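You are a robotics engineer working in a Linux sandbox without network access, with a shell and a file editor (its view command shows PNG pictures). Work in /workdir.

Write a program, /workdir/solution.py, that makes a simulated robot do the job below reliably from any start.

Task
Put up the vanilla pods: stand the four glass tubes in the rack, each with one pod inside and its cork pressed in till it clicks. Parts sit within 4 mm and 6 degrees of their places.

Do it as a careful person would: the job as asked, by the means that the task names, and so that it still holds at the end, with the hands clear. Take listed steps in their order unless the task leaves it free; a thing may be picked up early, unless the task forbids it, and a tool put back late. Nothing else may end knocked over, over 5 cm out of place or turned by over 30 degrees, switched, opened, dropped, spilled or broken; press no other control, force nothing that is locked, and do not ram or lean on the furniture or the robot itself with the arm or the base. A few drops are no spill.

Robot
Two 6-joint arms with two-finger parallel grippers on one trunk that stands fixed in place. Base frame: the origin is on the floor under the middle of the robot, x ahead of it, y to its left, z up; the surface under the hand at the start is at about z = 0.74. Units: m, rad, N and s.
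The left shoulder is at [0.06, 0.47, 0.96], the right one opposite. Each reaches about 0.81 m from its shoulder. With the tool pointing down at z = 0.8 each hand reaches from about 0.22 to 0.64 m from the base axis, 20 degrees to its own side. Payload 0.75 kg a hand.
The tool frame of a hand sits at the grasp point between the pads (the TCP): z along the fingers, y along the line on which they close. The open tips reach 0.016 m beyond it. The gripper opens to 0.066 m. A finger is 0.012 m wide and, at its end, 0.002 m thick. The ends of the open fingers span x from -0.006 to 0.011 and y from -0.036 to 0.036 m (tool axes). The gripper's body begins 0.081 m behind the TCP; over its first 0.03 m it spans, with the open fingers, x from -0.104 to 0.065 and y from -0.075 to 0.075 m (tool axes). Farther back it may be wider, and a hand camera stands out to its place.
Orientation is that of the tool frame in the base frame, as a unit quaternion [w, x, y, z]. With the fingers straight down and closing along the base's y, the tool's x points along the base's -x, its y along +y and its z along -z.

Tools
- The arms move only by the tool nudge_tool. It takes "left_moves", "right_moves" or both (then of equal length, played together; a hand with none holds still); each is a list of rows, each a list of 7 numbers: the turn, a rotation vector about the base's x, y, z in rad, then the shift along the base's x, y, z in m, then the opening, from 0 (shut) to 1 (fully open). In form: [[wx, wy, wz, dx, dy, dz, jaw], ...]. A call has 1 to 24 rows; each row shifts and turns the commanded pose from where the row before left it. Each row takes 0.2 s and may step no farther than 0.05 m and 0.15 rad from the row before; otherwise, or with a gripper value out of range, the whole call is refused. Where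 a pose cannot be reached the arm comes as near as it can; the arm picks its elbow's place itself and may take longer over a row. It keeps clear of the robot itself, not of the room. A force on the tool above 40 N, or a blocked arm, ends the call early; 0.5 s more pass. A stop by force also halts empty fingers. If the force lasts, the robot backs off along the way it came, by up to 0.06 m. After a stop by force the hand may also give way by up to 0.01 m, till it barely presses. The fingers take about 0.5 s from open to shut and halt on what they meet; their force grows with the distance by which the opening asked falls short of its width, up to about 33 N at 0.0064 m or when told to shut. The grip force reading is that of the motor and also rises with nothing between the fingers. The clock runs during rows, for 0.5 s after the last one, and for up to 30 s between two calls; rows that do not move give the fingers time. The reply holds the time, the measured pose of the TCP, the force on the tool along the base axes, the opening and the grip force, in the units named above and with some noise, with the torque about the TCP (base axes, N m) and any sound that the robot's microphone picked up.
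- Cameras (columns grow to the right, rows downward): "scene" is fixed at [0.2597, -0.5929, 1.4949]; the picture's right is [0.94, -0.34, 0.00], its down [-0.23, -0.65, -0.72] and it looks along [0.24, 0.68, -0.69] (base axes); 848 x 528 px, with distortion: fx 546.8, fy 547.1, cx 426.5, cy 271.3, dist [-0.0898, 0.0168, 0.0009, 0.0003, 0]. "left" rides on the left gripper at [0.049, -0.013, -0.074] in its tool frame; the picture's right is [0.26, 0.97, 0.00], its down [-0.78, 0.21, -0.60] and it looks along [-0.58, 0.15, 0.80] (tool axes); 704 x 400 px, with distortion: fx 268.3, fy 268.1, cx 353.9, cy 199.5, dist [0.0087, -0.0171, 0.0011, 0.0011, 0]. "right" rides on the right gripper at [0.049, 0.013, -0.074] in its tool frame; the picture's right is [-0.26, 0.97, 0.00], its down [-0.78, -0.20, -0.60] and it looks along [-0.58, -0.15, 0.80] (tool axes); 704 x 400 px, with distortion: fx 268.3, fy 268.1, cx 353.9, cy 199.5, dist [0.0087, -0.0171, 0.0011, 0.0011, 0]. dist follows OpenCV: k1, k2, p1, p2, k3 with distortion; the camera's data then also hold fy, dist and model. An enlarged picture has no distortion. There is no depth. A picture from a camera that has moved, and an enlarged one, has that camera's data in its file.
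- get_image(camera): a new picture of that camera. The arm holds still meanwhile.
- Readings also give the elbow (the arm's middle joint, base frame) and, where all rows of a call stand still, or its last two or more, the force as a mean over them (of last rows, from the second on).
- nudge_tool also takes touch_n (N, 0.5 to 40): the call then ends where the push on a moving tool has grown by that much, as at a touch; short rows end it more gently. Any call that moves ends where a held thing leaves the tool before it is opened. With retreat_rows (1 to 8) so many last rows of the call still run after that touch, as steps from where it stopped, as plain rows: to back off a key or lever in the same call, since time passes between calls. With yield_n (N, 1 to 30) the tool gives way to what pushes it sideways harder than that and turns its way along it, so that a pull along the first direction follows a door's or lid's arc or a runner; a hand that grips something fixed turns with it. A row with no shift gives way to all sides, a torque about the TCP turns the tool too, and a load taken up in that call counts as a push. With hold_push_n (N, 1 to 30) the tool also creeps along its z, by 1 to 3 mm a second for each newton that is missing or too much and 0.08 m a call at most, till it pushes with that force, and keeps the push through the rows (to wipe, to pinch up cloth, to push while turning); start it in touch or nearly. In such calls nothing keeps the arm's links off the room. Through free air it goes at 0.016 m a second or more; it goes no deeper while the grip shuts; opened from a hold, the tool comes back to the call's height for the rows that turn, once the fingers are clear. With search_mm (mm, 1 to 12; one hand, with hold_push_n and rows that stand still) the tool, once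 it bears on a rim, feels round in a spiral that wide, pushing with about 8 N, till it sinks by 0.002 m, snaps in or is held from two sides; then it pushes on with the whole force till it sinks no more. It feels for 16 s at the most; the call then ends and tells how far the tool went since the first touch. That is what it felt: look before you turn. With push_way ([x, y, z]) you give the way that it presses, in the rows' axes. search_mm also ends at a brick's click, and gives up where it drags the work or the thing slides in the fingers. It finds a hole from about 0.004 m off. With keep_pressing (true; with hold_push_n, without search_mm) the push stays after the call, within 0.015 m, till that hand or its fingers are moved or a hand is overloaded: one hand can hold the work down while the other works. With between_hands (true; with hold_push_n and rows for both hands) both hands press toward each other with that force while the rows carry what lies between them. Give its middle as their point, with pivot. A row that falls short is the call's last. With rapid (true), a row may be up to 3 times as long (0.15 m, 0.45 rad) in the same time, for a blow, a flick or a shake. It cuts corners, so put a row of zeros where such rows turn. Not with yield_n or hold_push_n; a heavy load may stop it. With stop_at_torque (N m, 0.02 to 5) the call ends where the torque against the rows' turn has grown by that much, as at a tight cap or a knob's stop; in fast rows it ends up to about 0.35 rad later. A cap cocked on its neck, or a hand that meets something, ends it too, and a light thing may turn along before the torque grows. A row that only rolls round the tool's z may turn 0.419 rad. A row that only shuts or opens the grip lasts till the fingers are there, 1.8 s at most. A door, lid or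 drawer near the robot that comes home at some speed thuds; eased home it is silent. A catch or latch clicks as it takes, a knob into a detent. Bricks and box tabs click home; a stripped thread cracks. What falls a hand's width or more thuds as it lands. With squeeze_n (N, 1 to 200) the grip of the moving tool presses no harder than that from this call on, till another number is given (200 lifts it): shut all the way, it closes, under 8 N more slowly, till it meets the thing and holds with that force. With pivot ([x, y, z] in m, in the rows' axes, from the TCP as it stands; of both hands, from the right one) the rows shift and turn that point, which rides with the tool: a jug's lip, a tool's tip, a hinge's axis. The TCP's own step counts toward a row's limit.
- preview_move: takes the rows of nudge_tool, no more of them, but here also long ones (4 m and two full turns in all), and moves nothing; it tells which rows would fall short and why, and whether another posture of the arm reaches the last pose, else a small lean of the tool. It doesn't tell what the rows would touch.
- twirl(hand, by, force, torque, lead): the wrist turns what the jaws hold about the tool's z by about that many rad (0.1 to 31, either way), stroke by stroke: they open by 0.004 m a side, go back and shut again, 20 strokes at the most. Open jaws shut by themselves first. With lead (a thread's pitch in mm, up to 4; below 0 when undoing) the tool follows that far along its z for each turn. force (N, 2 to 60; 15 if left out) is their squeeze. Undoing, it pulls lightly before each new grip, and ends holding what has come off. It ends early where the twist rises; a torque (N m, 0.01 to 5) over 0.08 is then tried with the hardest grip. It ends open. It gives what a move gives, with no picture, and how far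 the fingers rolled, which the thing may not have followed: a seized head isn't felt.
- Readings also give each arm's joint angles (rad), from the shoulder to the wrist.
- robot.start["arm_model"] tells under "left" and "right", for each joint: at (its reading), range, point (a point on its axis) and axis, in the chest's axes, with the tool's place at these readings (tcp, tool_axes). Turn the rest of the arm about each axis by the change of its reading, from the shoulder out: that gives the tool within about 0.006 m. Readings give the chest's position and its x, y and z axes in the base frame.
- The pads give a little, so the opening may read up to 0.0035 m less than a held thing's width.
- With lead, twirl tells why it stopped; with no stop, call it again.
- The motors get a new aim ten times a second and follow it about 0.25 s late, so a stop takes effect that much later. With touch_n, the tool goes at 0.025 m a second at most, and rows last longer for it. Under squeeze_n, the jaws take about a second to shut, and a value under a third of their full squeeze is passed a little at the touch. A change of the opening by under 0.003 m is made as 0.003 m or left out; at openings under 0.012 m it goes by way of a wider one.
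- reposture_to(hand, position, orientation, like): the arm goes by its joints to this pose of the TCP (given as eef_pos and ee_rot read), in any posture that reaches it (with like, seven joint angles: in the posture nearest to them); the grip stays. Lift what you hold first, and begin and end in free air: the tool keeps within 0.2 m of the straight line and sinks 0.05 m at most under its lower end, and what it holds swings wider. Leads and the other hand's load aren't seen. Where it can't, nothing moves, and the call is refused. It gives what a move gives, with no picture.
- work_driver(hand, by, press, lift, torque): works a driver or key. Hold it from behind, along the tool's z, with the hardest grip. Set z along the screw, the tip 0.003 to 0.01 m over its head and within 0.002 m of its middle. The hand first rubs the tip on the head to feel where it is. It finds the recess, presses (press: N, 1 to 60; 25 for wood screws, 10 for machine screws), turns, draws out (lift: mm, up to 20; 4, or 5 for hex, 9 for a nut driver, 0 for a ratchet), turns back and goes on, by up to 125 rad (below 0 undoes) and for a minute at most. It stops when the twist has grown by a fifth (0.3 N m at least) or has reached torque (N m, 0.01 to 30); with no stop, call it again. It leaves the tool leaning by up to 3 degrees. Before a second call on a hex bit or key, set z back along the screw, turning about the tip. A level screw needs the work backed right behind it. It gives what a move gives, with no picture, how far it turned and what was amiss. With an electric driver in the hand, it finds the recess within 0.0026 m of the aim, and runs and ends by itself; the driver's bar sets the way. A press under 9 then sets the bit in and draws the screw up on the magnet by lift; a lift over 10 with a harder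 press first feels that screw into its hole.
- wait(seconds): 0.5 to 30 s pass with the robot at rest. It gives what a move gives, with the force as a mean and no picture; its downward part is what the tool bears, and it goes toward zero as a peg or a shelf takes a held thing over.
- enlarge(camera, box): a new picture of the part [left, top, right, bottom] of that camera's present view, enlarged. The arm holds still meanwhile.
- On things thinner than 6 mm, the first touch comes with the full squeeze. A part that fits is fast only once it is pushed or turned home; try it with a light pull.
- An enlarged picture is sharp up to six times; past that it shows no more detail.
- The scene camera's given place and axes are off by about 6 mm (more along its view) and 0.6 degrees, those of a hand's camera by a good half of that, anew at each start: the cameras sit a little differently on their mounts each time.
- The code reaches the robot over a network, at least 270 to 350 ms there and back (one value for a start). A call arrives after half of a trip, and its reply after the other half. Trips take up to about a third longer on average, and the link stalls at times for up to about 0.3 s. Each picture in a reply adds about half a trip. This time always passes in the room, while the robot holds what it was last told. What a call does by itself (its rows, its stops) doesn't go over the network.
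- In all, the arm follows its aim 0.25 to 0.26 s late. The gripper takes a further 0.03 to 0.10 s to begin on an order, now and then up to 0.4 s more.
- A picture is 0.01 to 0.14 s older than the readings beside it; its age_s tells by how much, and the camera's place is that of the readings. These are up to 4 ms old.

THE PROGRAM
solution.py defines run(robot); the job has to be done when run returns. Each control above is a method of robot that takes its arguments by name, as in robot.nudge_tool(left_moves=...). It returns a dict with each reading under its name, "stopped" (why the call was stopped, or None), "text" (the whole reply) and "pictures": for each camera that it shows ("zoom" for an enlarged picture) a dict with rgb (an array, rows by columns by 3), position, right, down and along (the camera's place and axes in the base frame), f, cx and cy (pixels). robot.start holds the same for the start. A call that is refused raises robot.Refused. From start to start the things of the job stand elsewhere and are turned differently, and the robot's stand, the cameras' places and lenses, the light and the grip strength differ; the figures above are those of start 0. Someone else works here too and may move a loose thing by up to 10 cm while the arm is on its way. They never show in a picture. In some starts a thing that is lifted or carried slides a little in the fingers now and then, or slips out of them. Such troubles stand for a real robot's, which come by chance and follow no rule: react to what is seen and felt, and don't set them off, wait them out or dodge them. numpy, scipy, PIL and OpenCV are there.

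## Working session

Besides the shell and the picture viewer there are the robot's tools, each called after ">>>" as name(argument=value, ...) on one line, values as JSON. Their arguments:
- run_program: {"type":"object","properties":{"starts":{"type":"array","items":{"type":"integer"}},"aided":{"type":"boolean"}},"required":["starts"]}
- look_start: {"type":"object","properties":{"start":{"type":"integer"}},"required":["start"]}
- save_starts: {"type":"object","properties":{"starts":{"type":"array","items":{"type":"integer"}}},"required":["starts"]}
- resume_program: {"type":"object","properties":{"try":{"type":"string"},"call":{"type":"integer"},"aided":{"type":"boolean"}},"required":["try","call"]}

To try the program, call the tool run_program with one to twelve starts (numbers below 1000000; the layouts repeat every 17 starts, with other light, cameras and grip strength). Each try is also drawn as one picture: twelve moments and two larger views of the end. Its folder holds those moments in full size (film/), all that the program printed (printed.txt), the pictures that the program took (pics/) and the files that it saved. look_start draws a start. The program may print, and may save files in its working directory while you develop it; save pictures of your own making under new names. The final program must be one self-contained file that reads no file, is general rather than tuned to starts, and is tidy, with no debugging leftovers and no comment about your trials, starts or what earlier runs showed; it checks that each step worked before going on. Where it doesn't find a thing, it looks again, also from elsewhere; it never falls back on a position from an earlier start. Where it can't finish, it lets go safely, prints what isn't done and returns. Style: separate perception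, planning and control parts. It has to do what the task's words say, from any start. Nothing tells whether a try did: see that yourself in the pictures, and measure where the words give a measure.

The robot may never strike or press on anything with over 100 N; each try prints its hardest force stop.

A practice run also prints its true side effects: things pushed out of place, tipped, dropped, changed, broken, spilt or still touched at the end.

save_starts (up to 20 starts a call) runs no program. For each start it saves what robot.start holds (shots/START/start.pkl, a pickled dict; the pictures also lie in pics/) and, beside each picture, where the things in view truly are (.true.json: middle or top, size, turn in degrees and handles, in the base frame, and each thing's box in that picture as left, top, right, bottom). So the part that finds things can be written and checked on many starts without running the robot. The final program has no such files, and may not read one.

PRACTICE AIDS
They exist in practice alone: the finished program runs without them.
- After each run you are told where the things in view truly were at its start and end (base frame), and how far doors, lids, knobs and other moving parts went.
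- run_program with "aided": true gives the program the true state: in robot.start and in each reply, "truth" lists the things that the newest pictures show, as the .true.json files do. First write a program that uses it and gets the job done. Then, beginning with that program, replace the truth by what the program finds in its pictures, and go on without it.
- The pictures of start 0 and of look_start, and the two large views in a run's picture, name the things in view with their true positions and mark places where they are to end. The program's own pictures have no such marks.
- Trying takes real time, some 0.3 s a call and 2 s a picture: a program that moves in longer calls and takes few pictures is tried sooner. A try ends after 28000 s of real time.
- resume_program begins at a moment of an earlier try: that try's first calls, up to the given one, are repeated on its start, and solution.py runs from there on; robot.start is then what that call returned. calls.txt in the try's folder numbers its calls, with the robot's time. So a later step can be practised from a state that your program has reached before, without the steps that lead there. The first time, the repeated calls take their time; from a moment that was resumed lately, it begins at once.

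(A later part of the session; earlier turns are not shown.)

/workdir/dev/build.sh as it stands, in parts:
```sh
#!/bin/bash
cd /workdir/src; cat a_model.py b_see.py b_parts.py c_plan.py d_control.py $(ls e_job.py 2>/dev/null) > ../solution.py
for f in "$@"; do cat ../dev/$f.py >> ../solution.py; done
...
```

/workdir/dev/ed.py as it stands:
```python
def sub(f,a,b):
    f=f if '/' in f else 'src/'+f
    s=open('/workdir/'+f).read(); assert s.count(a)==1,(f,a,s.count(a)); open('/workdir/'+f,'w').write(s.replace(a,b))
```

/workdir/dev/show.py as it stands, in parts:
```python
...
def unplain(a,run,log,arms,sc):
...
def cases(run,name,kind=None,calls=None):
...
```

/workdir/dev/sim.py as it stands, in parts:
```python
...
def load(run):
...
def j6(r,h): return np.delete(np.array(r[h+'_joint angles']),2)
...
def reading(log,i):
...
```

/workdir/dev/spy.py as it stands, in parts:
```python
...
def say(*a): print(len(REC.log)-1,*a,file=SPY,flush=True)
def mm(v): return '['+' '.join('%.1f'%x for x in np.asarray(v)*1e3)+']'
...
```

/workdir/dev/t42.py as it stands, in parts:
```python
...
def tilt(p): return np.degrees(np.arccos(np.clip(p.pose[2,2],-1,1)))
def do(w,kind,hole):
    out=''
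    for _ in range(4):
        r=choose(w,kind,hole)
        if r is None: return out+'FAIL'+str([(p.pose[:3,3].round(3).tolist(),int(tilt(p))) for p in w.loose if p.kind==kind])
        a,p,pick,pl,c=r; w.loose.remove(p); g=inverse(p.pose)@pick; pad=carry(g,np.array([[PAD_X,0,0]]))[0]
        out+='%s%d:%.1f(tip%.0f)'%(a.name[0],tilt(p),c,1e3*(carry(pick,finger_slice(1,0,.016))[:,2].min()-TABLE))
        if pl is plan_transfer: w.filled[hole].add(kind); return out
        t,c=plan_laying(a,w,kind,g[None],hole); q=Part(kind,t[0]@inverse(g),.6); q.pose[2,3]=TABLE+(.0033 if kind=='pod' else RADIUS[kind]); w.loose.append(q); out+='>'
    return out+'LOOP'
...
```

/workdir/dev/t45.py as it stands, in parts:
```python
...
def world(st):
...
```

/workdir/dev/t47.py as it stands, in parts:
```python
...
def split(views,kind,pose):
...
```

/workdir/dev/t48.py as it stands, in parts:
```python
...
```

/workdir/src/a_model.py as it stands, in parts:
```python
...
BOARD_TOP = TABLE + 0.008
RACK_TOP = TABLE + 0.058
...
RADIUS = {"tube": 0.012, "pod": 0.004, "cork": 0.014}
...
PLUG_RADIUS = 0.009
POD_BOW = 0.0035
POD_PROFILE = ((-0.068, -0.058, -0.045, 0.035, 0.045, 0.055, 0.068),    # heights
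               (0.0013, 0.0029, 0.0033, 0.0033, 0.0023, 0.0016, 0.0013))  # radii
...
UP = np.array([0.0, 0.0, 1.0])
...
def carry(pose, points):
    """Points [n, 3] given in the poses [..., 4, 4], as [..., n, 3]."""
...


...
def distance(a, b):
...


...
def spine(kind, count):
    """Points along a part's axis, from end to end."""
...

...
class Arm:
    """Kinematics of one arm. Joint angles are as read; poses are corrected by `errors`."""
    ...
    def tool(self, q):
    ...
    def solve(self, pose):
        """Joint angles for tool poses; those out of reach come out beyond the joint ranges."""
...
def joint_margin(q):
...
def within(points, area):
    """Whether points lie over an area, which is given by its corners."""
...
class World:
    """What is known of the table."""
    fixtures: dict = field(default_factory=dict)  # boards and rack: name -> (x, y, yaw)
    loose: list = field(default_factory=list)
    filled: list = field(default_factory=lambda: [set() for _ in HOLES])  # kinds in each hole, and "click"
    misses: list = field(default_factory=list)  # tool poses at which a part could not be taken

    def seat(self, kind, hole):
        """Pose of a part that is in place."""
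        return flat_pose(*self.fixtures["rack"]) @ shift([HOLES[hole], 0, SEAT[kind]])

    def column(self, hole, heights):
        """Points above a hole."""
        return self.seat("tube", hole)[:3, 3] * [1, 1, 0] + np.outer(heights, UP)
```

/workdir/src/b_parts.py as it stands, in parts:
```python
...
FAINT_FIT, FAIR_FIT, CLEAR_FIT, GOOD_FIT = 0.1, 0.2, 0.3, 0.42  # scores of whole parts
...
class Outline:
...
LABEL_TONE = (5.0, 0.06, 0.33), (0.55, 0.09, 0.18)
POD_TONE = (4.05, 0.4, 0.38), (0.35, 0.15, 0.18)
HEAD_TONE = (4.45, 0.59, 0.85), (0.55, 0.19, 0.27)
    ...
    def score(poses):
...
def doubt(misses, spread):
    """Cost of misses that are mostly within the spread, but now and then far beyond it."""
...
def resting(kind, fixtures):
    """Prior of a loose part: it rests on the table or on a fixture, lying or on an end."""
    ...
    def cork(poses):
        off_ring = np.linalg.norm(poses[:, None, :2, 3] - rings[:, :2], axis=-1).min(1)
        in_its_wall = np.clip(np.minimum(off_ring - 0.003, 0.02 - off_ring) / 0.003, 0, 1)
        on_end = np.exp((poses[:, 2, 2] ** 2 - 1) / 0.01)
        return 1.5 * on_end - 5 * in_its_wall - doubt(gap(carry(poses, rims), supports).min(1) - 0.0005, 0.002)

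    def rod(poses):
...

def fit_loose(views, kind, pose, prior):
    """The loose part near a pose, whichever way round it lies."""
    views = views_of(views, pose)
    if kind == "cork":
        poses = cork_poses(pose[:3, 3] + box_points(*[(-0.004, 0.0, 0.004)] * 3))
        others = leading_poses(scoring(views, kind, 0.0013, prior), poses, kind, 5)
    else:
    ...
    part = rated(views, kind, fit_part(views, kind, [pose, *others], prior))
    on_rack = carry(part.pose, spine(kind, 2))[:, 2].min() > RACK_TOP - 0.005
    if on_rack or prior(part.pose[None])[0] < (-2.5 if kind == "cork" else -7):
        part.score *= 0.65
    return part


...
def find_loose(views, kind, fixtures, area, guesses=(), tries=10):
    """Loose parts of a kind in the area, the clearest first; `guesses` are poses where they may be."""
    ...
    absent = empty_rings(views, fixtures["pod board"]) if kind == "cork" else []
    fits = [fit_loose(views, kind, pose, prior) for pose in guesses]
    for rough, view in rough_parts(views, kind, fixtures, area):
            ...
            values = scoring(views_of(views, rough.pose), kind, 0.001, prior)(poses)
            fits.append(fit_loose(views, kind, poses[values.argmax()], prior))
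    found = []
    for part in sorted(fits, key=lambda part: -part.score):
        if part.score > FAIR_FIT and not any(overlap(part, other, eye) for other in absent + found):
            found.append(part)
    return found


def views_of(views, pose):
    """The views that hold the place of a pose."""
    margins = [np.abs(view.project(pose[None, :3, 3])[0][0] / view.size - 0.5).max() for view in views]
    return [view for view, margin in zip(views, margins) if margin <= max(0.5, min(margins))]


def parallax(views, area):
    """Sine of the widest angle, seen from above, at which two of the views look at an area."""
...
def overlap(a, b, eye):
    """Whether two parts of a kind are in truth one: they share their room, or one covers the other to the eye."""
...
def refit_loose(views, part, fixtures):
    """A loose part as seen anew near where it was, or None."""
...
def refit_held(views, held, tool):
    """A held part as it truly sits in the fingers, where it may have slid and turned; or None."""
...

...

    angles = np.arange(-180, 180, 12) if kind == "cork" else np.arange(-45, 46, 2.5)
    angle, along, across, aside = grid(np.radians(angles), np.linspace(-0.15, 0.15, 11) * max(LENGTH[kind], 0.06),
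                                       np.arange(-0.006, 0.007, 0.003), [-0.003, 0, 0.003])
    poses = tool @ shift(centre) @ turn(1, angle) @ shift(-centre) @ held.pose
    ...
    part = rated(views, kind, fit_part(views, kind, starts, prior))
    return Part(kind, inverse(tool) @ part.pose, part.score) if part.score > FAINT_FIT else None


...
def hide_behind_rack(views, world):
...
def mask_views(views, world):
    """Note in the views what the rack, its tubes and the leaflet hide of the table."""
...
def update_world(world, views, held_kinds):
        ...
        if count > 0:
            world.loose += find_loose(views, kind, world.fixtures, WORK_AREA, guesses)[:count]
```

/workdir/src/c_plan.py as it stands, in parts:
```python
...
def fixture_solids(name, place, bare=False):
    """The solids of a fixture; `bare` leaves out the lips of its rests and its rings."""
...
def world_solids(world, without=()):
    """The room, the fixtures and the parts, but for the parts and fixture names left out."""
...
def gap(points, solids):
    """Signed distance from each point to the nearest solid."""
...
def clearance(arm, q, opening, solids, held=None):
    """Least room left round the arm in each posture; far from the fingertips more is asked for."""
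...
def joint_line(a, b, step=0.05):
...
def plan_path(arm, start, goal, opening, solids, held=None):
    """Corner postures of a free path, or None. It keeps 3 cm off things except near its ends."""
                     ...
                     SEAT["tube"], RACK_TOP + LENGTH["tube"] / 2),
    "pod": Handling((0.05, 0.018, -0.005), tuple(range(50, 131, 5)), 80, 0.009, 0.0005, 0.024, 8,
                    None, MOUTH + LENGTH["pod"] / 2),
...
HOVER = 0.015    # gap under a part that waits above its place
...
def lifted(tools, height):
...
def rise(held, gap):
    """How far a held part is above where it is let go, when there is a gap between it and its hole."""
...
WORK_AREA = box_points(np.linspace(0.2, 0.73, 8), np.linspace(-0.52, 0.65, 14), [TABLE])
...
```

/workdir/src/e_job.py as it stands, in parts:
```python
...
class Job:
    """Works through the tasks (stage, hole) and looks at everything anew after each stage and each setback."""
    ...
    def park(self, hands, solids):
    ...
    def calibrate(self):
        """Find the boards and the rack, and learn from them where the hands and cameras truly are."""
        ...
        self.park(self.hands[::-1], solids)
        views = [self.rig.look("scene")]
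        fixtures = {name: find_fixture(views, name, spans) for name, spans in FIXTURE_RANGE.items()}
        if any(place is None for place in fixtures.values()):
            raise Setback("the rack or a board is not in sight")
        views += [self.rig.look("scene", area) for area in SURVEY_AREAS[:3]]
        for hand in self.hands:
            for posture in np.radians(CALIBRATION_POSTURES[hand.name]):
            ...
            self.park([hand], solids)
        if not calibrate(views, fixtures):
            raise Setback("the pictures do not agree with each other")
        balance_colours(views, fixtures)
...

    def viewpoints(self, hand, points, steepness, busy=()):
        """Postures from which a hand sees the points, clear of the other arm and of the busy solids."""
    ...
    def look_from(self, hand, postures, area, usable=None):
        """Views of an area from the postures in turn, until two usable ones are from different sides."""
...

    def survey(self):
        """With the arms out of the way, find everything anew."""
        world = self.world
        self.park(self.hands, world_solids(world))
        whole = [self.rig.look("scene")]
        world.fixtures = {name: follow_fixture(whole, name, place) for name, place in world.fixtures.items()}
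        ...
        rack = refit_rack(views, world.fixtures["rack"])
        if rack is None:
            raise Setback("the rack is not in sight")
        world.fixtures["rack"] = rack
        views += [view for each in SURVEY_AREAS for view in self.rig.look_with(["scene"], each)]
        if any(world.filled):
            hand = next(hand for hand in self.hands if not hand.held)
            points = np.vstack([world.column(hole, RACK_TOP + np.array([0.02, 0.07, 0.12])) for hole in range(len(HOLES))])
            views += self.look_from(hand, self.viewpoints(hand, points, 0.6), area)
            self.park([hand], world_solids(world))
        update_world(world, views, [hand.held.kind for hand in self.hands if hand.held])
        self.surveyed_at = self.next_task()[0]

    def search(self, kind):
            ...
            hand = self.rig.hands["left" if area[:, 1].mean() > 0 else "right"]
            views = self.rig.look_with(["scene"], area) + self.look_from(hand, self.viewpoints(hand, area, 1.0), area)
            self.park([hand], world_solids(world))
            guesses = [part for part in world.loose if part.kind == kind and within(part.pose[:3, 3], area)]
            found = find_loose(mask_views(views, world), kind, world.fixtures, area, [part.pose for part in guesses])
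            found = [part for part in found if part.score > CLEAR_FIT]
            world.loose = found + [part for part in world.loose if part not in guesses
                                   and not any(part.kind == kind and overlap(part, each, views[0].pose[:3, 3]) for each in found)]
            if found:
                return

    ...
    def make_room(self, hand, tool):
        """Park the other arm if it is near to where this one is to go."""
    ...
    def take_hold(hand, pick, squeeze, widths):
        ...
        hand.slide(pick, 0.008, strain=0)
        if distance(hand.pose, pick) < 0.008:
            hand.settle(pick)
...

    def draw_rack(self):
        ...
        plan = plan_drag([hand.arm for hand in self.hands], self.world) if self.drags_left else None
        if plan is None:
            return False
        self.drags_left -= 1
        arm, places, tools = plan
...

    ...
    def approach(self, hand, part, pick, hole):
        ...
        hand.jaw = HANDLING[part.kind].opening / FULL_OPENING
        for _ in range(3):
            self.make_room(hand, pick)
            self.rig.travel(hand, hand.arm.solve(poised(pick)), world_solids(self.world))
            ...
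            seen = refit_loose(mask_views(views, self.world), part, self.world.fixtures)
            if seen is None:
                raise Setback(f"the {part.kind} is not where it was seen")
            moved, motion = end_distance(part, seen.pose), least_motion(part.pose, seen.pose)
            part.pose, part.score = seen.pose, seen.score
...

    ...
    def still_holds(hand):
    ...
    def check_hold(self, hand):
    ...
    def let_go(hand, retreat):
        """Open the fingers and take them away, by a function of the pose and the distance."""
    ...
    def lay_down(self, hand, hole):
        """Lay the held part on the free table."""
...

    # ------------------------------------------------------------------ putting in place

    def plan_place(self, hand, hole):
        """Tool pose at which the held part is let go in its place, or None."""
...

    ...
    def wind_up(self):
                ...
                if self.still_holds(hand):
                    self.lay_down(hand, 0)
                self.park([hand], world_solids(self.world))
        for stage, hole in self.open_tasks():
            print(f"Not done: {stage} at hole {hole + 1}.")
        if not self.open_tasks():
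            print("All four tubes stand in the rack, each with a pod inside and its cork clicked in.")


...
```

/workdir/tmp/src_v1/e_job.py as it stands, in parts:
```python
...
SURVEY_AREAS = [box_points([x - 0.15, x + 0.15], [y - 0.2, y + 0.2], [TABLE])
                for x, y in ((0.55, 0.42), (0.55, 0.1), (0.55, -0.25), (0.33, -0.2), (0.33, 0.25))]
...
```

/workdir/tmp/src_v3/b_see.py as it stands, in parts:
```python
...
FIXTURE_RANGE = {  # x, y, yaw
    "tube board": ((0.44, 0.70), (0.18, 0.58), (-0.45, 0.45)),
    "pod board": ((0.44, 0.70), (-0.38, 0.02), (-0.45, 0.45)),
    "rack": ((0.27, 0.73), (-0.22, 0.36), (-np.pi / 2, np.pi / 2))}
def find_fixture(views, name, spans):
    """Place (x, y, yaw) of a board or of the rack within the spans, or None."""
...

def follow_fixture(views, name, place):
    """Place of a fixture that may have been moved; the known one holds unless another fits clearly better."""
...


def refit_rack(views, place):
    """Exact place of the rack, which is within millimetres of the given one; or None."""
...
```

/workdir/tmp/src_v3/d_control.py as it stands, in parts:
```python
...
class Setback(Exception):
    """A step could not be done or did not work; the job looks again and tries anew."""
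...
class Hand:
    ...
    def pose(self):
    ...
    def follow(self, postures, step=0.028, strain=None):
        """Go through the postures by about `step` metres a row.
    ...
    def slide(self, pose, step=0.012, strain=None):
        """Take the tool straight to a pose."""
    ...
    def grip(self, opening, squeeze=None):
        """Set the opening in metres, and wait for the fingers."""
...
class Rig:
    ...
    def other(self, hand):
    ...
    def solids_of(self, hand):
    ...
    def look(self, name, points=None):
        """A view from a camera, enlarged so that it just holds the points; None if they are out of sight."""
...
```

```bash
cd /workdir/dev; python show.py 019_start24 355 367 | cut -c1-170; ./brief.sh 019_start24 366 392 | cut -c1-150;  grep -E '^(352|384) +pod' ../runs/019_start24/spy.txt; cat > /tmp/e.py <<'EOF'
from ed import sub
sub('b_parts.py','POD_TONE = (4.05, 0.4, 0.38), (0.35, 0.15, 0.18)','POD_TONE = (3.97, 0.46, 0.43), (0.35, 0.19, 0.23)')
sub('b_parts.py','''        on_end = np.exp((poses[:, 2, 2] ** 2 - 1) / 0.01)
        return 1.5 * on_end - 5 * in_its_wall - doubt(gap(carry(poses, rims), supports).min(1) - 0.0005, 0.002)
''','''        tilt = np.degrees(np.arccos(np.clip(poses[:, 2, 2], -1, 1)))
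        steady = np.exp(-((tilt[:, None] - CORK_TILTS) / 6) ** 2) @ [3.5, 2, 2, 3.5] - 2
        return steady - 5 * in_its_wall - doubt(gap(carry(poses, rims), supports).min(1) - 0.0005, 0.002)
''')
sub('a_model.py','''POD_BOW = 0.0035
''','''CORK_TILTS = (0, 64, 90, 180)  # degrees at which a cork rests on a flat top
POD_BOW = 0.0035
''')
sub('b_parts.py','''    on_rack = carry(part.pose, spine(kind, 2))[:, 2].min() > RACK_TOP - 0.005
    if on_rack or prior(part.pose[None])[0] < (-2.5 if kind == "cork" else -7):
        part.score *= 0.65
    return part
''','''    if prior(part.pose[None])[0] < (-3.5 if kind == "cork" else -7) or along_fixture(part, fixtures):
        part.score *= 0.6
    return part
''')
sub('b_parts.py','''def fit_loose(views, kind, pose, prior):
    """The loose part near a pose, whichever way round it lies."""
    views = views_of(views, pose)
''','''def along_fixture(part, fixtures):
    """Whether a part lies on the rack or along a fixture's side, whose edges are easily taken for it."""
    points = carry(part.pose, spine(part.kind, 9))
    solids = [fixture_solids(name, place)[0] for name, place in fixtures.items()]
    beside = np.abs(gap(points * [1, 1, 0] + (BOARD_TOP - 0.03) * UP, solids)) < RADIUS[part.kind] + 0.008
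    low = points[:, 2].max() < BOARD_TOP + RADIUS[part.kind] + 0.004
    return points[:, 2].min() > RACK_TOP - 0.005 or part.kind != "cork" and low and beside.mean() > 0.6


def fit_loose(views, kind, pose, fixtures):
    """The loose part near a pose, whichever way round it lies."""
    views, prior = views_of(views, pose), resting(kind, fixtures)
''')
sub('b_parts.py','fits = [fit_loose(views, kind, pose, prior) for pose in guesses]','fits = [fit_loose(views, kind, pose, fixtures) for pose in guesses]')
sub('b_parts.py','fit_loose(views, kind, poses[values.argmax()], prior))','fit_loose(views, kind, poses[values.argmax()], fixtures))')
sub('b_parts.py','''        if part.score > FAIR_FIT and not any(overlap(part, other, eye) for other in absent + found):
            found.append(part)
    return found
''','''        if part.score > FAIR_FIT and not any(overlap(part, other, eye) for other in absent + found):
            found.append(part)
    return [part for part in found if within(part.pose[:3, 3], WORK_AREA)]


def weigh_doubts(parts, world, eye):
    """The parts, the likeliest first; those that were of no use before lose some of their score."""
    for part, doubted in itertools.product(parts, world.doubted):
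        if part.kind == doubted.kind and overlap(part, doubted, eye):
            part.score *= 0.6
    return sorted(parts, key=lambda part: -part.score)
''')
sub('b_parts.py','''            world.loose += find_loose(views, kind, world.fixtures, WORK_AREA, guesses)[:count]''','''            parts = find_loose(views, kind, world.fixtures, WORK_AREA, guesses)
            world.loose += weigh_doubts(parts, world, views[0].pose[:3, 3])[:count]''')
sub('a_model.py','''could not be taken
''','''could not be taken
    doubted: list = field(default_factory=list)  # parts that were out of reach, or not there on a closer look
''')
sub('e_job.py','''            found = [part for part in found if part.score > CLEAR_FIT]
''','''            eye = views[0].pose[:3, 3]
            found = weigh_doubts([part for part in found if part.score > CLEAR_FIT], world, eye)
''')
sub('e_job.py','''overlap(part, each, views[0].pose[:3, 3]) for each in found)]
            if found:
''','''overlap(part, each, eye) for each in found)]
            if found and found[0].score > CLEAR_FIT:
''')
sub('e_job.py','''        if plan is None:
            raise Setback(f"no {kind} is within reach" if''','''        if plan is None:
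            self.world.doubted += parts
            raise Setback(f"no {kind} is within reach" if''')
sub('e_job.py','''            if seen is None:
                raise Setback(f"the {part.kind} is not where it was seen")''','''            if seen is None:
                self.world.doubted.append(part)
                raise Setback(f"the {part.kind} is not where it was seen")''')
sub('e_job.py','''        for _ in range(3):
            self.make_room(hand, pick)''','''        for _ in range(4):
            self.make_room(hand, pick)''')
sub('e_job.py','if distance(hand.pose, pick) < 0.008:','if distance(hand.pose, pick) < 0.011:')
sub('b_parts.py','''np.arange(-45, 46, 2.5)''','''np.arange(-70, 71, 2.5)''')
sub('b_parts.py','''np.arange(-0.006, 0.007, 0.003), [-0.003, 0, 0.003])''','''np.arange(-0.015, 0.016, 0.003), [-0.003, 0, 0.003])''')
sub('b_parts.py','if part.score > FAINT_FIT else None','if part.score > FAIR_FIT else None')
EOF
PYTHONPATH=. python /tmp/e.py; cat > t58.py <<'EOF'
from show import *
import glob
name=sys.argv[1]
KN={'glass tube':'tube','whole vanilla pod':'pod','cork':'cork'}
for spec in sys.argv[2:]:
    run,_,calls=spec.partition(':'); log,notes=load(run); G=[n[2] for n in notes if n[1]=='G'][0]; out=''
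    for c,a,r in cases(run,name,calls=list(map(int,calls.split(','))) if calls else None):
        t0=time.time(); vs=a[0]
        if name=='refit_loose':
            w=World(a[2]); mask_views(vs,w); p=refit_loose(*a); P=p and p.pose
        else:
            if a[1].kind!='tube':
                st=[n for n in notes if n[1]=='state' and n[0]<=c][-1]; hide_behind_rack(vs,unplain(st[3],run,None,None,None))
            p=refit_held(*a); P=p and a[2]@p.pose
        if p is None: out+=' %d:None(was %s)'%(c,r and round(r.score,2)); continue
        T=[(carry(G,np.array([t['centre']]))[0],t['tilt']) for v in vs for t in v.truth or [] if KN.get(t['name'])==p.kind]
        e=min(T,key=lambda t:np.linalg.norm(t[0]-P[:3,3])); d=np.linalg.norm(e[0]-P[:3,3])*1e3; dt=abs(np.degrees(np.arccos(np.clip(P[2,2],-1,1)))-e[1])
        out+=' %s%.2f'%(p.kind[0],p.score)+('(%d: %.0fmm %.0f°)'%(c,d,dt) if d>4 or dt>6 else '')
    print(run[4:],out,'%.0fs'%(time.time()-t0),flush=True)
EOF
python t58.py refit_held 019_start24:266,323; python t58.py refit_loose 019_start33:427,431,435
```

```text
355 enlarge scene
356 enlarge right
357 980 r 5 [ 655.2 -313.7  800.4] lag [  0 -23   5   1 -10   3] F [-22  -6   0] w24.1 
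358 982 r 4 [ 654.6 -312.6  802.5] lag [  0 -18   0  -3  -7   2] F [2 1 2] w24.1 
   settle 1 [ 0.8 -0.8 -1.7] [0.2 0.3 0.4] [ 0.   0.5 -0.1]
359 984 r 7 [ 655.  -313.5  770. ] lag [ -1 -22  -6   1  -6  -2] F [-18  -4   0] w24.1 
360 986 r 4 [ 655.7 -313.3  771.2] lag [  0 -18 -10  -2   0   0] F [16  4 -1] w24.1 
361 988 r 4 [ 655.3 -313.4  771.7] lag [  0 -17 -15  -2   1  -1] F [-17  -5   0] w24.1 
362 989 r 4 [ 657.6 -312.8  774.9] lag [  0 -18  -7  -2  -3   2] F [-11  -3   2] w24.1 
   settle 3 [-2.  -0.4 -4.2] [0.6 0.3 0.7] [-0.2 -0.   0. ]
363 992 r 4 [ 658.5 -312.6  777.8] lag [  0 -18   3  -2 -12   2] F [2 0 2] w0.3 
364 993 r 1 [ 658.4 -312.7  779.8] lag [  0 -18  -2  -2 -12   1] F [-24  -6   1] w0.3 
365 994 r 2 [ 659.6 -312.3  781.7] lag [  0 -18   4  -2 -14   1] F [-25  -7   2] w24.1 
366 997 r 8 [ 649.8 -312.8  826.1] lag [ -2 -28 -14   2   3  -1] F [24  7  0] w24.1 
   > survey []
366 SETBACK in fetch the fingers did not get hold
366 survey t=997
384 world rack [ 0.388 0.025 -0.155] [0.6 -0.4] t|t|t|t
384 cork 0.64 err[0.6 1.0 -1.3] tilt 1/0; 0.63 err[0.2 1.0 -1.0] tilt 0/0; 0.63 err[-0.4 -0.2 0.4] tilt 180/180; 0.60 err[0.7 0.8 -1.3] tilt 0/0
384 fetch pod 3 t=1037
384 search pod t=1037
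352     pod 0.70 err[0.1 -0.4 -0.7] tilt 89/90; 0.70 err[-0.9 -1.1 0.3] tilt 90/90; 0.68 err[0.4 0.6 -1.9] tilt 90/90; 0.50 err[13.3 -0.2 -0.8] tilt 91/90
384     pod 0.72 err[-0.8 -0.7 0.4] tilt 90/90; 0.71 err[-0.3 -0.3 -1.1] tilt 89/90; 0.56 err[12.1 -0.9 0.4] tilt 90/90; 0.42 err[-0.0 -0.7 0.3] tilt 89/90
start24  t0.47 t0.51 2s
start33  c0.42 c0.45(431: 3mm 14°) c0.48 6s
```

```bash
cd /workdir/dev; cat > t59.py <<'EOF'
from show import *
import glob
R=[]
for f in sorted(glob.glob('/workdir/runs/01[89]_*')):
    run=f.split('/')[-1]; log,notes=load(run)
    for i,(name,kw,r) in enumerate(log):
        if name=='nudge_tool' and not isinstance(r,str) and kw.get('squeeze_n')==8:
            h='left' if 'left_moves' in kw else 'right'; q0=j6(reading(log,i-1),h); q1=j6(r,h); A=Arm(h)
            R.append((q0[2],run[4:],i,((A.tool(q1)-A.tool(q0))[:3,3]*1e3).round(1),((q1-q0)*1e3).round().astype(int),r[h+'_gripper_width']))
for r in sorted(R,key=lambda r:r[0]): print('%.2f'%r[0],*r[1:])
EOF
python t59.py
```

```text
0.64 start31 465 [-0.7  0.2 -1.5] [ 0  0  5  4 -5  0] 0.0048
0.65 start29 386 [-0.1 -0.3 -1.9] [ 0  0  7 -2 -8  0] 0.0062
0.69 start11 404 [ 0.   0.4 -0.5] [ 0  0  2  2 -4  0] 0.006
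0.72 start31 418 [-0.3 -0.3 -1.4] [ 0  0  5  0 -5  0] 0.0048
0.72 start34 362 [-0.4 -0.3 -0.8] [0 0 2 0 0 0] 0.0059
0.73 start20 392 [0.2 0.1 0.6] [ 0  0 -2  0  2  4] 0.006
0.75 start24 363 [0.9 0.3 2.9] [  0   0 -10   0   9   0] 0.0003
0.76 start5 359 [0.6 0.1 0.8] [ 0  0 -2 -2  0  0] 0.0059
0.79 start19 260 [0.6 0.1 2.2] [  0   2 -12   0  12   0] 0.0045
0.79 start31 334 [0.8 0.4 1.2] [ 0  1 -6  0  3  0] 0.0062
0.80 start24 510 [0.5 0.3 0.7] [ 0  0 -2  0  0  0] 0.0059
0.83 start19 293 [ 0.5  0.  -0.6] [ 0  0  3 -2 -7 -2] 0.0043
0.83 start34 330 [0.2 0.2 0.4] [ 0  0 -1  0  0  0] 0.0063
0.87 start31 370 [1.2 1.  0.4] [  0   0   1   0 -10   0] 0.0062
0.89 start19 366 [1.3 0.8 1.1] [ 0  0 -2  0 -5  0] 0.0062
0.89 start24 405 [0. 0. 0.] [0 0 0 0 0 0] 0.0063
0.92 start5 327 [0.9 0.8 3.3] [  0   0 -12   4  12  -5] 0.0062
0.92 start11 313 [0.2 0.1 0.6] [ 0  0 -2  0  2  0] 0.006
0.92 start27 269 [ 1.1 -0.3 -0.8] [  0   0   4  -4 -11   1] 0.0043
0.94 start34 265 [-0.6 -0.1 -0.3] [0 0 0 2 3 1] 0.0059
0.95 start24 475 [-0.7  0.1 -1.5] [ 0  0  5  2 -5  0] 0.0059
0.95 start33 379 [-2.   0.9 -2.4] [ 0  0  7 11 -5 -7] 0.0064
0.95 start11 370 [ 1.4 -0.8  2. ] [-2  0 -7  0  6  2] 0.0055
0.96 start27 371 [ 0.9 -0.5  2. ] [ 0  0 -7 -4  9  4] 0.0061
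0.96 start29 313 [-0.2 -0.3  0.2] [ 0  0 -1 -1  3 -1] 0.0062
0.97 start20 356 [0. 0. 0.] [0 0 0 0 0 0] 0.0057
0.98 start29 354 [ 0.3  0.3 -0.6] [ 0  0  3  0 -7  0] 0.0062
0.98 start11 283 [0.5 1.  0.1] [ 0  0  0  5 -4 -6] 0.006
1.01 start20 328 [-0.4 -0.   0.3] [ 0  0 -2  2  5  0] 0.0062
1.01 start19 336 [ 0.7 -1.   0.1] [-2  0  0  0 -1  0] 0.0062
1.01 start20 518 [-1.   0.7 -1.9] [ 0  0  6  5 -7  0] 0.0062
1.06 start27 309 [0.4 2.1 1.1] [ 0  0 -4 11 -1 -9] 0.0065
1.06 start27 342 [0.8 0.3 0.1] [ 0  2 -4  0  0  0] 0.0065
1.06 start24 441 [1.9 0.8 0.6] [ 0  0 -1  0 -9 -2] 0.0059
1.07 start33 279 [1.  0.  0.1] [ 0  2 -4 -2  0  2] 0.0064
1.08 start5 264 [-0.1  0.5  0.4] [ 0  1 -4  4  5 -8] 0.0062
1.12 start5 295 [-1.5 -1.1 -2.1] [ 0  0  7 -3 -2  5] 0.0062
1.12 start33 342 [-0.9  0.5 -1.2] [ 0  0  4  5 -4  0] 0.006
1.19 start33 309 [ 0.9 -0.3  0.2] [ 0  0  0 -4 -4  1] 0.006
```

```bash
cd /workdir/dev; python - <<'EOF'
from ed import sub
sub('c_plan.py','80, 0.009, 0.0005, 0.024, 8','80, 0.007, 0.0005, 0.024, 8')
EOF
(python t48.py 019_start29:69,226,303,431 019_start34:68,319,403 018_start11:359 > /tmp/o1 2>&1 &
python t48.py 019_start20:122,313,432,592 019_start24:296,352 017_start12:104 018_start14:357 > /tmp/o2 2>&1; wait); cat /tmp/o1 /tmp/o2
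```

```text
start29 69 |||  t0.48 t0.43 t0.42 t0.38 p0.70 p0.69 p0.68 p0.65 c0.57 c0.50 c0.50 c0.49 36s
start29 226 t|t|t|  t0.40 p0.70 p0.66 p0.65 p0.54 c0.58 c0.50 c0.47 c0.46 37s
start29 303 t|t|t|t  p0.64 p0.61 p0.61 p0.57 c0.59 c0.52 c0.52 c0.47 34s
start29 431 tp|tp|tp|t  p0.61 c0.58 c0.52 c0.47 c0.47 39s
start34 68 |||  t0.45 t0.43 t0.43 t0.40 p0.80 p0.77 p0.74 p0.68 c0.67 c0.52 c0.52 c0.48 34s
start34 319 t|t|t|tp  p0.73 p0.61 p0.54 c0.55 c0.49 c0.49 c0.43 39s
start34 403 t|tp|tp|tp  p0.63 c0.59 c0.57 c0.46 c0.42 36s
start11 359 t|t|tp|tp  p0.72 p0.71 c0.61 c0.58 c0.51 c0.45 41s
start20 122 |||  t0.45 t0.45 t0.40 t0.39 p0.85 p0.85 p0.82 p0.72 c0.69 c0.66 c0.55 c0.54 32s
start20 313 t|t|t|t  p0.84 p0.81 p0.80 p0.57 c0.69 c0.66 c0.52 c0.44 36s
start20 432 t|tp|tp|tp  p0.67 c0.67 c0.67 c0.55 c0.55 35s
start20 592 tp|tp|tp|tp  c0.58 c0.56 c0.48 31s
start24 296 |t|t|t  t0.41 p0.80 p0.65 p0.56(12mm 1°) p0.47 c0.63 c0.60 c0.58 c0.56 47s
start24 352 t|t|t|t  p0.78 p0.76 p0.75 p0.54(13mm 1°) c0.67 c0.65 c0.63 c0.61 37s
start12 104 |||t  t0.61 t0.59 t0.59 p0.73 p0.67 p0.65 p0.53 c0.68 c0.66 c0.64 c0.36(4mm 71°) 32s
start14 357 ||t|t  t0.41 p0.84 p0.82 p0.80 p0.59 c0.60 c0.47(4mm 0°) c0.46 c0.44 42s
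```

```bash
cd /workdir/dev; cat > /tmp/e.py <<'EOF'
from ed import sub
sub('e_job.py','''        views = [self.rig.look("scene")]
        fixtures = {name: find_fixture(views, name, spans) for name, spans in FIXTURE_RANGE.items()}
        if any(place is None for place in fixtures.values()):
            raise Setback("the rack or a board is not in sight")
        views += [self.rig.look("scene", area) for area in SURVEY_AREAS[:3]]
''','''        views = [self.rig.look("scene", area) for area in [None] + SURVEY_AREAS[:3]]
''')
sub('e_job.py','''        if not calibrate(views, fixtures):
''','''        fixtures = find_fixtures(views)
        if len(fixtures) < len(FIXTURE_RANGE):
            raise Setback("the rack or a board is not in sight")
        if not calibrate(views, fixtures):
''')
sub('b_see.py','''def follow_fixture(''','''def find_fixtures(views):
    """Places of the boards and the rack, each from the first view that shows it well."""
    fixtures = {}
    for (name, spans), view in itertools.product(FIXTURE_RANGE.items(), views):
        if name not in fixtures and (place := find_fixture([view], name, spans)) is not None:
            fixtures[name] = place
    return fixtures


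def follow_fixture(''')
sub('e_job.py','''    def survey(self):
''','''    def look_round(self, points, steepness):
        """Views of the points from different sides, by a free hand that is parked again afterwards."""
        hand = self.rig.hands["right" if points[:, 1].mean() < 0 else "left"]
        hand = self.rig.other(hand) if hand.held else hand
        views = self.look_from(hand, self.viewpoints(hand, points, steepness), points)
        self.park([hand], world_solids(self.world))
        return views

    def survey(self):
''') if 0 else None
sub('e_job.py','''    def survey(self):
''','''    def look_round(self, hand, points, steepness, area):
        """Views of an area from different sides, aimed at the points, by a hand that is parked afterwards."""
        views = self.look_from(hand, self.viewpoints(hand, points, steepness), area)
        self.park([hand], world_solids(self.world))
        return views

    def survey(self):
''')
sub('e_job.py','''        world = self.world
        self.park(self.hands, world_solids(world))
        whole =''','''        world, free_hand = self.world, next(hand for hand in self.hands if not hand.held)
        self.park(self.hands, world_solids(world))
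        whole =''')
sub('e_job.py','''        if rack is None:
            raise Setback("the rack is not in sight")
''','''        if rack is None:
            others = self.look_round(free_hand, area, 1.0, None)
            rack = refit_rack(others, follow_fixture(others, "rack", world.fixtures["rack"])) if others else None
        if rack is None:
            raise Setback("the rack is not in sight")
''')
sub('e_job.py','''            hand = next(hand for hand in self.hands if not hand.held)
            points =''','''            points =''')
sub('e_job.py','''            views += self.look_from(hand, self.viewpoints(hand, points, 0.6), area)
            self.park([hand], world_solids(world))
''','''            views += self.look_round(free_hand, points, 0.6, area)
''')
sub('e_job.py','self.look_round(free_hand, area, 1.0, None)','self.look_round(free_hand, area, 1.0, WORK_AREA)')
sub('e_job.py','''self.look_from(hand, self.viewpoints(hand, area, 1.0), area)
            self.park([hand], world_solids(world))
''','''self.look_round(hand, area, 1.0, area)
''')
sub('e_job.py','''    # ------------------------------------------------------------------ putting in place
''','''    def set_down(self, hand):
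        """Lower the held part to just above what is under it, and let go."""
        tools = lifted(hand.pose, -np.arange(0, 0.3, 0.003))
        postures = hand.arm.solve(tools)
        room = clearance(hand.arm, postures, hand.opening, world_solids(self.world), hand.held)
        free = np.logical_and.accumulate((joint_margin(postures) > 0) & (room > 0.002))
        hand.slide(tools[max(0, free.sum() - 1)], 0.008, strain=0)
        self.let_go(hand, poised)

    # ------------------------------------------------------------------ putting in place
''')
sub('e_job.py','''                    self.lay_down(hand, 0)
                self.park([hand], world_solids(self.world))
''','''                    self.lay_down(hand, 0)
            with contextlib.suppress(Setback):
                if self.still_holds(hand):
                    self.set_down(hand)
                self.park([hand], world_solids(self.world))
''')
EOF
PYTHONPATH=. python /tmp/e.py; cat > trouble.py <<'EOF'


# ---- dev: drop parts on purpose
CAP=12; COUNT=collections.Counter(); DROPS={}
_fetch=Job.fetch
def fetch(self,kind,hole):
    if not DROPS:
        rnd=np.random.default_rng(int(1e4*abs(self.rig.robot.start['left_eef_pos'][0]))+int(self.rig.robot.start['pictures']['scene']['f']*100))
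        DROPS['pod',int(rnd.integers(1,5))]=rnd.choice([0,0,.3,.6,.85]); DROPS[str(rnd.choice(['tube','cork'])),int(rnd.integers(1,5))]=rnd.choice([0,.3,.6,.85]); print(DROPS)
    _fetch(self,kind,hole); COUNT[kind]+=1
    share=DROPS.get((kind,COUNT[kind]))
    if share is None: return
    hand=next(h for h in self.hands if h.held); place=self.plan_place(hand,hole)
    if share>0 and place is not None:
        self.make_room(hand,place)
        path=plan_path(hand.arm,hand.q,hand.arm.solve(lifted(place,rise(hand.held,HOVER))),hand.opening,world_solids(self.world)+self.rig.solids_of(self.rig.other(hand)),hand.held)
        if path is not None:
            c=[hand.q]+path; line=np.vstack([joint_line(a,b) for a,b in zip(c,c[1:])]); hand.follow(line[1:int(share*len(line))+2])
    say('DROP',kind,share,mm(hand.pose[:3,3])); hand.grip(.04); hand.grip(0); self.check_hold(hand)
Job.fetch=fetch
EOF
./build.sh spy trouble rec
nohup sh -c 'python t58.py refit_loose 019_start31 019_start19 019_start20 019_start24 019_start27 019_start33 019_start29 019_start34 018_start11 018_start5; python t58.py refit_held 019_start31 019_start19 019_start20 019_start24 019_start27 019_start33' > /tmp/o1 2>&1 &
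```

```text
2413 ../solution.py
```

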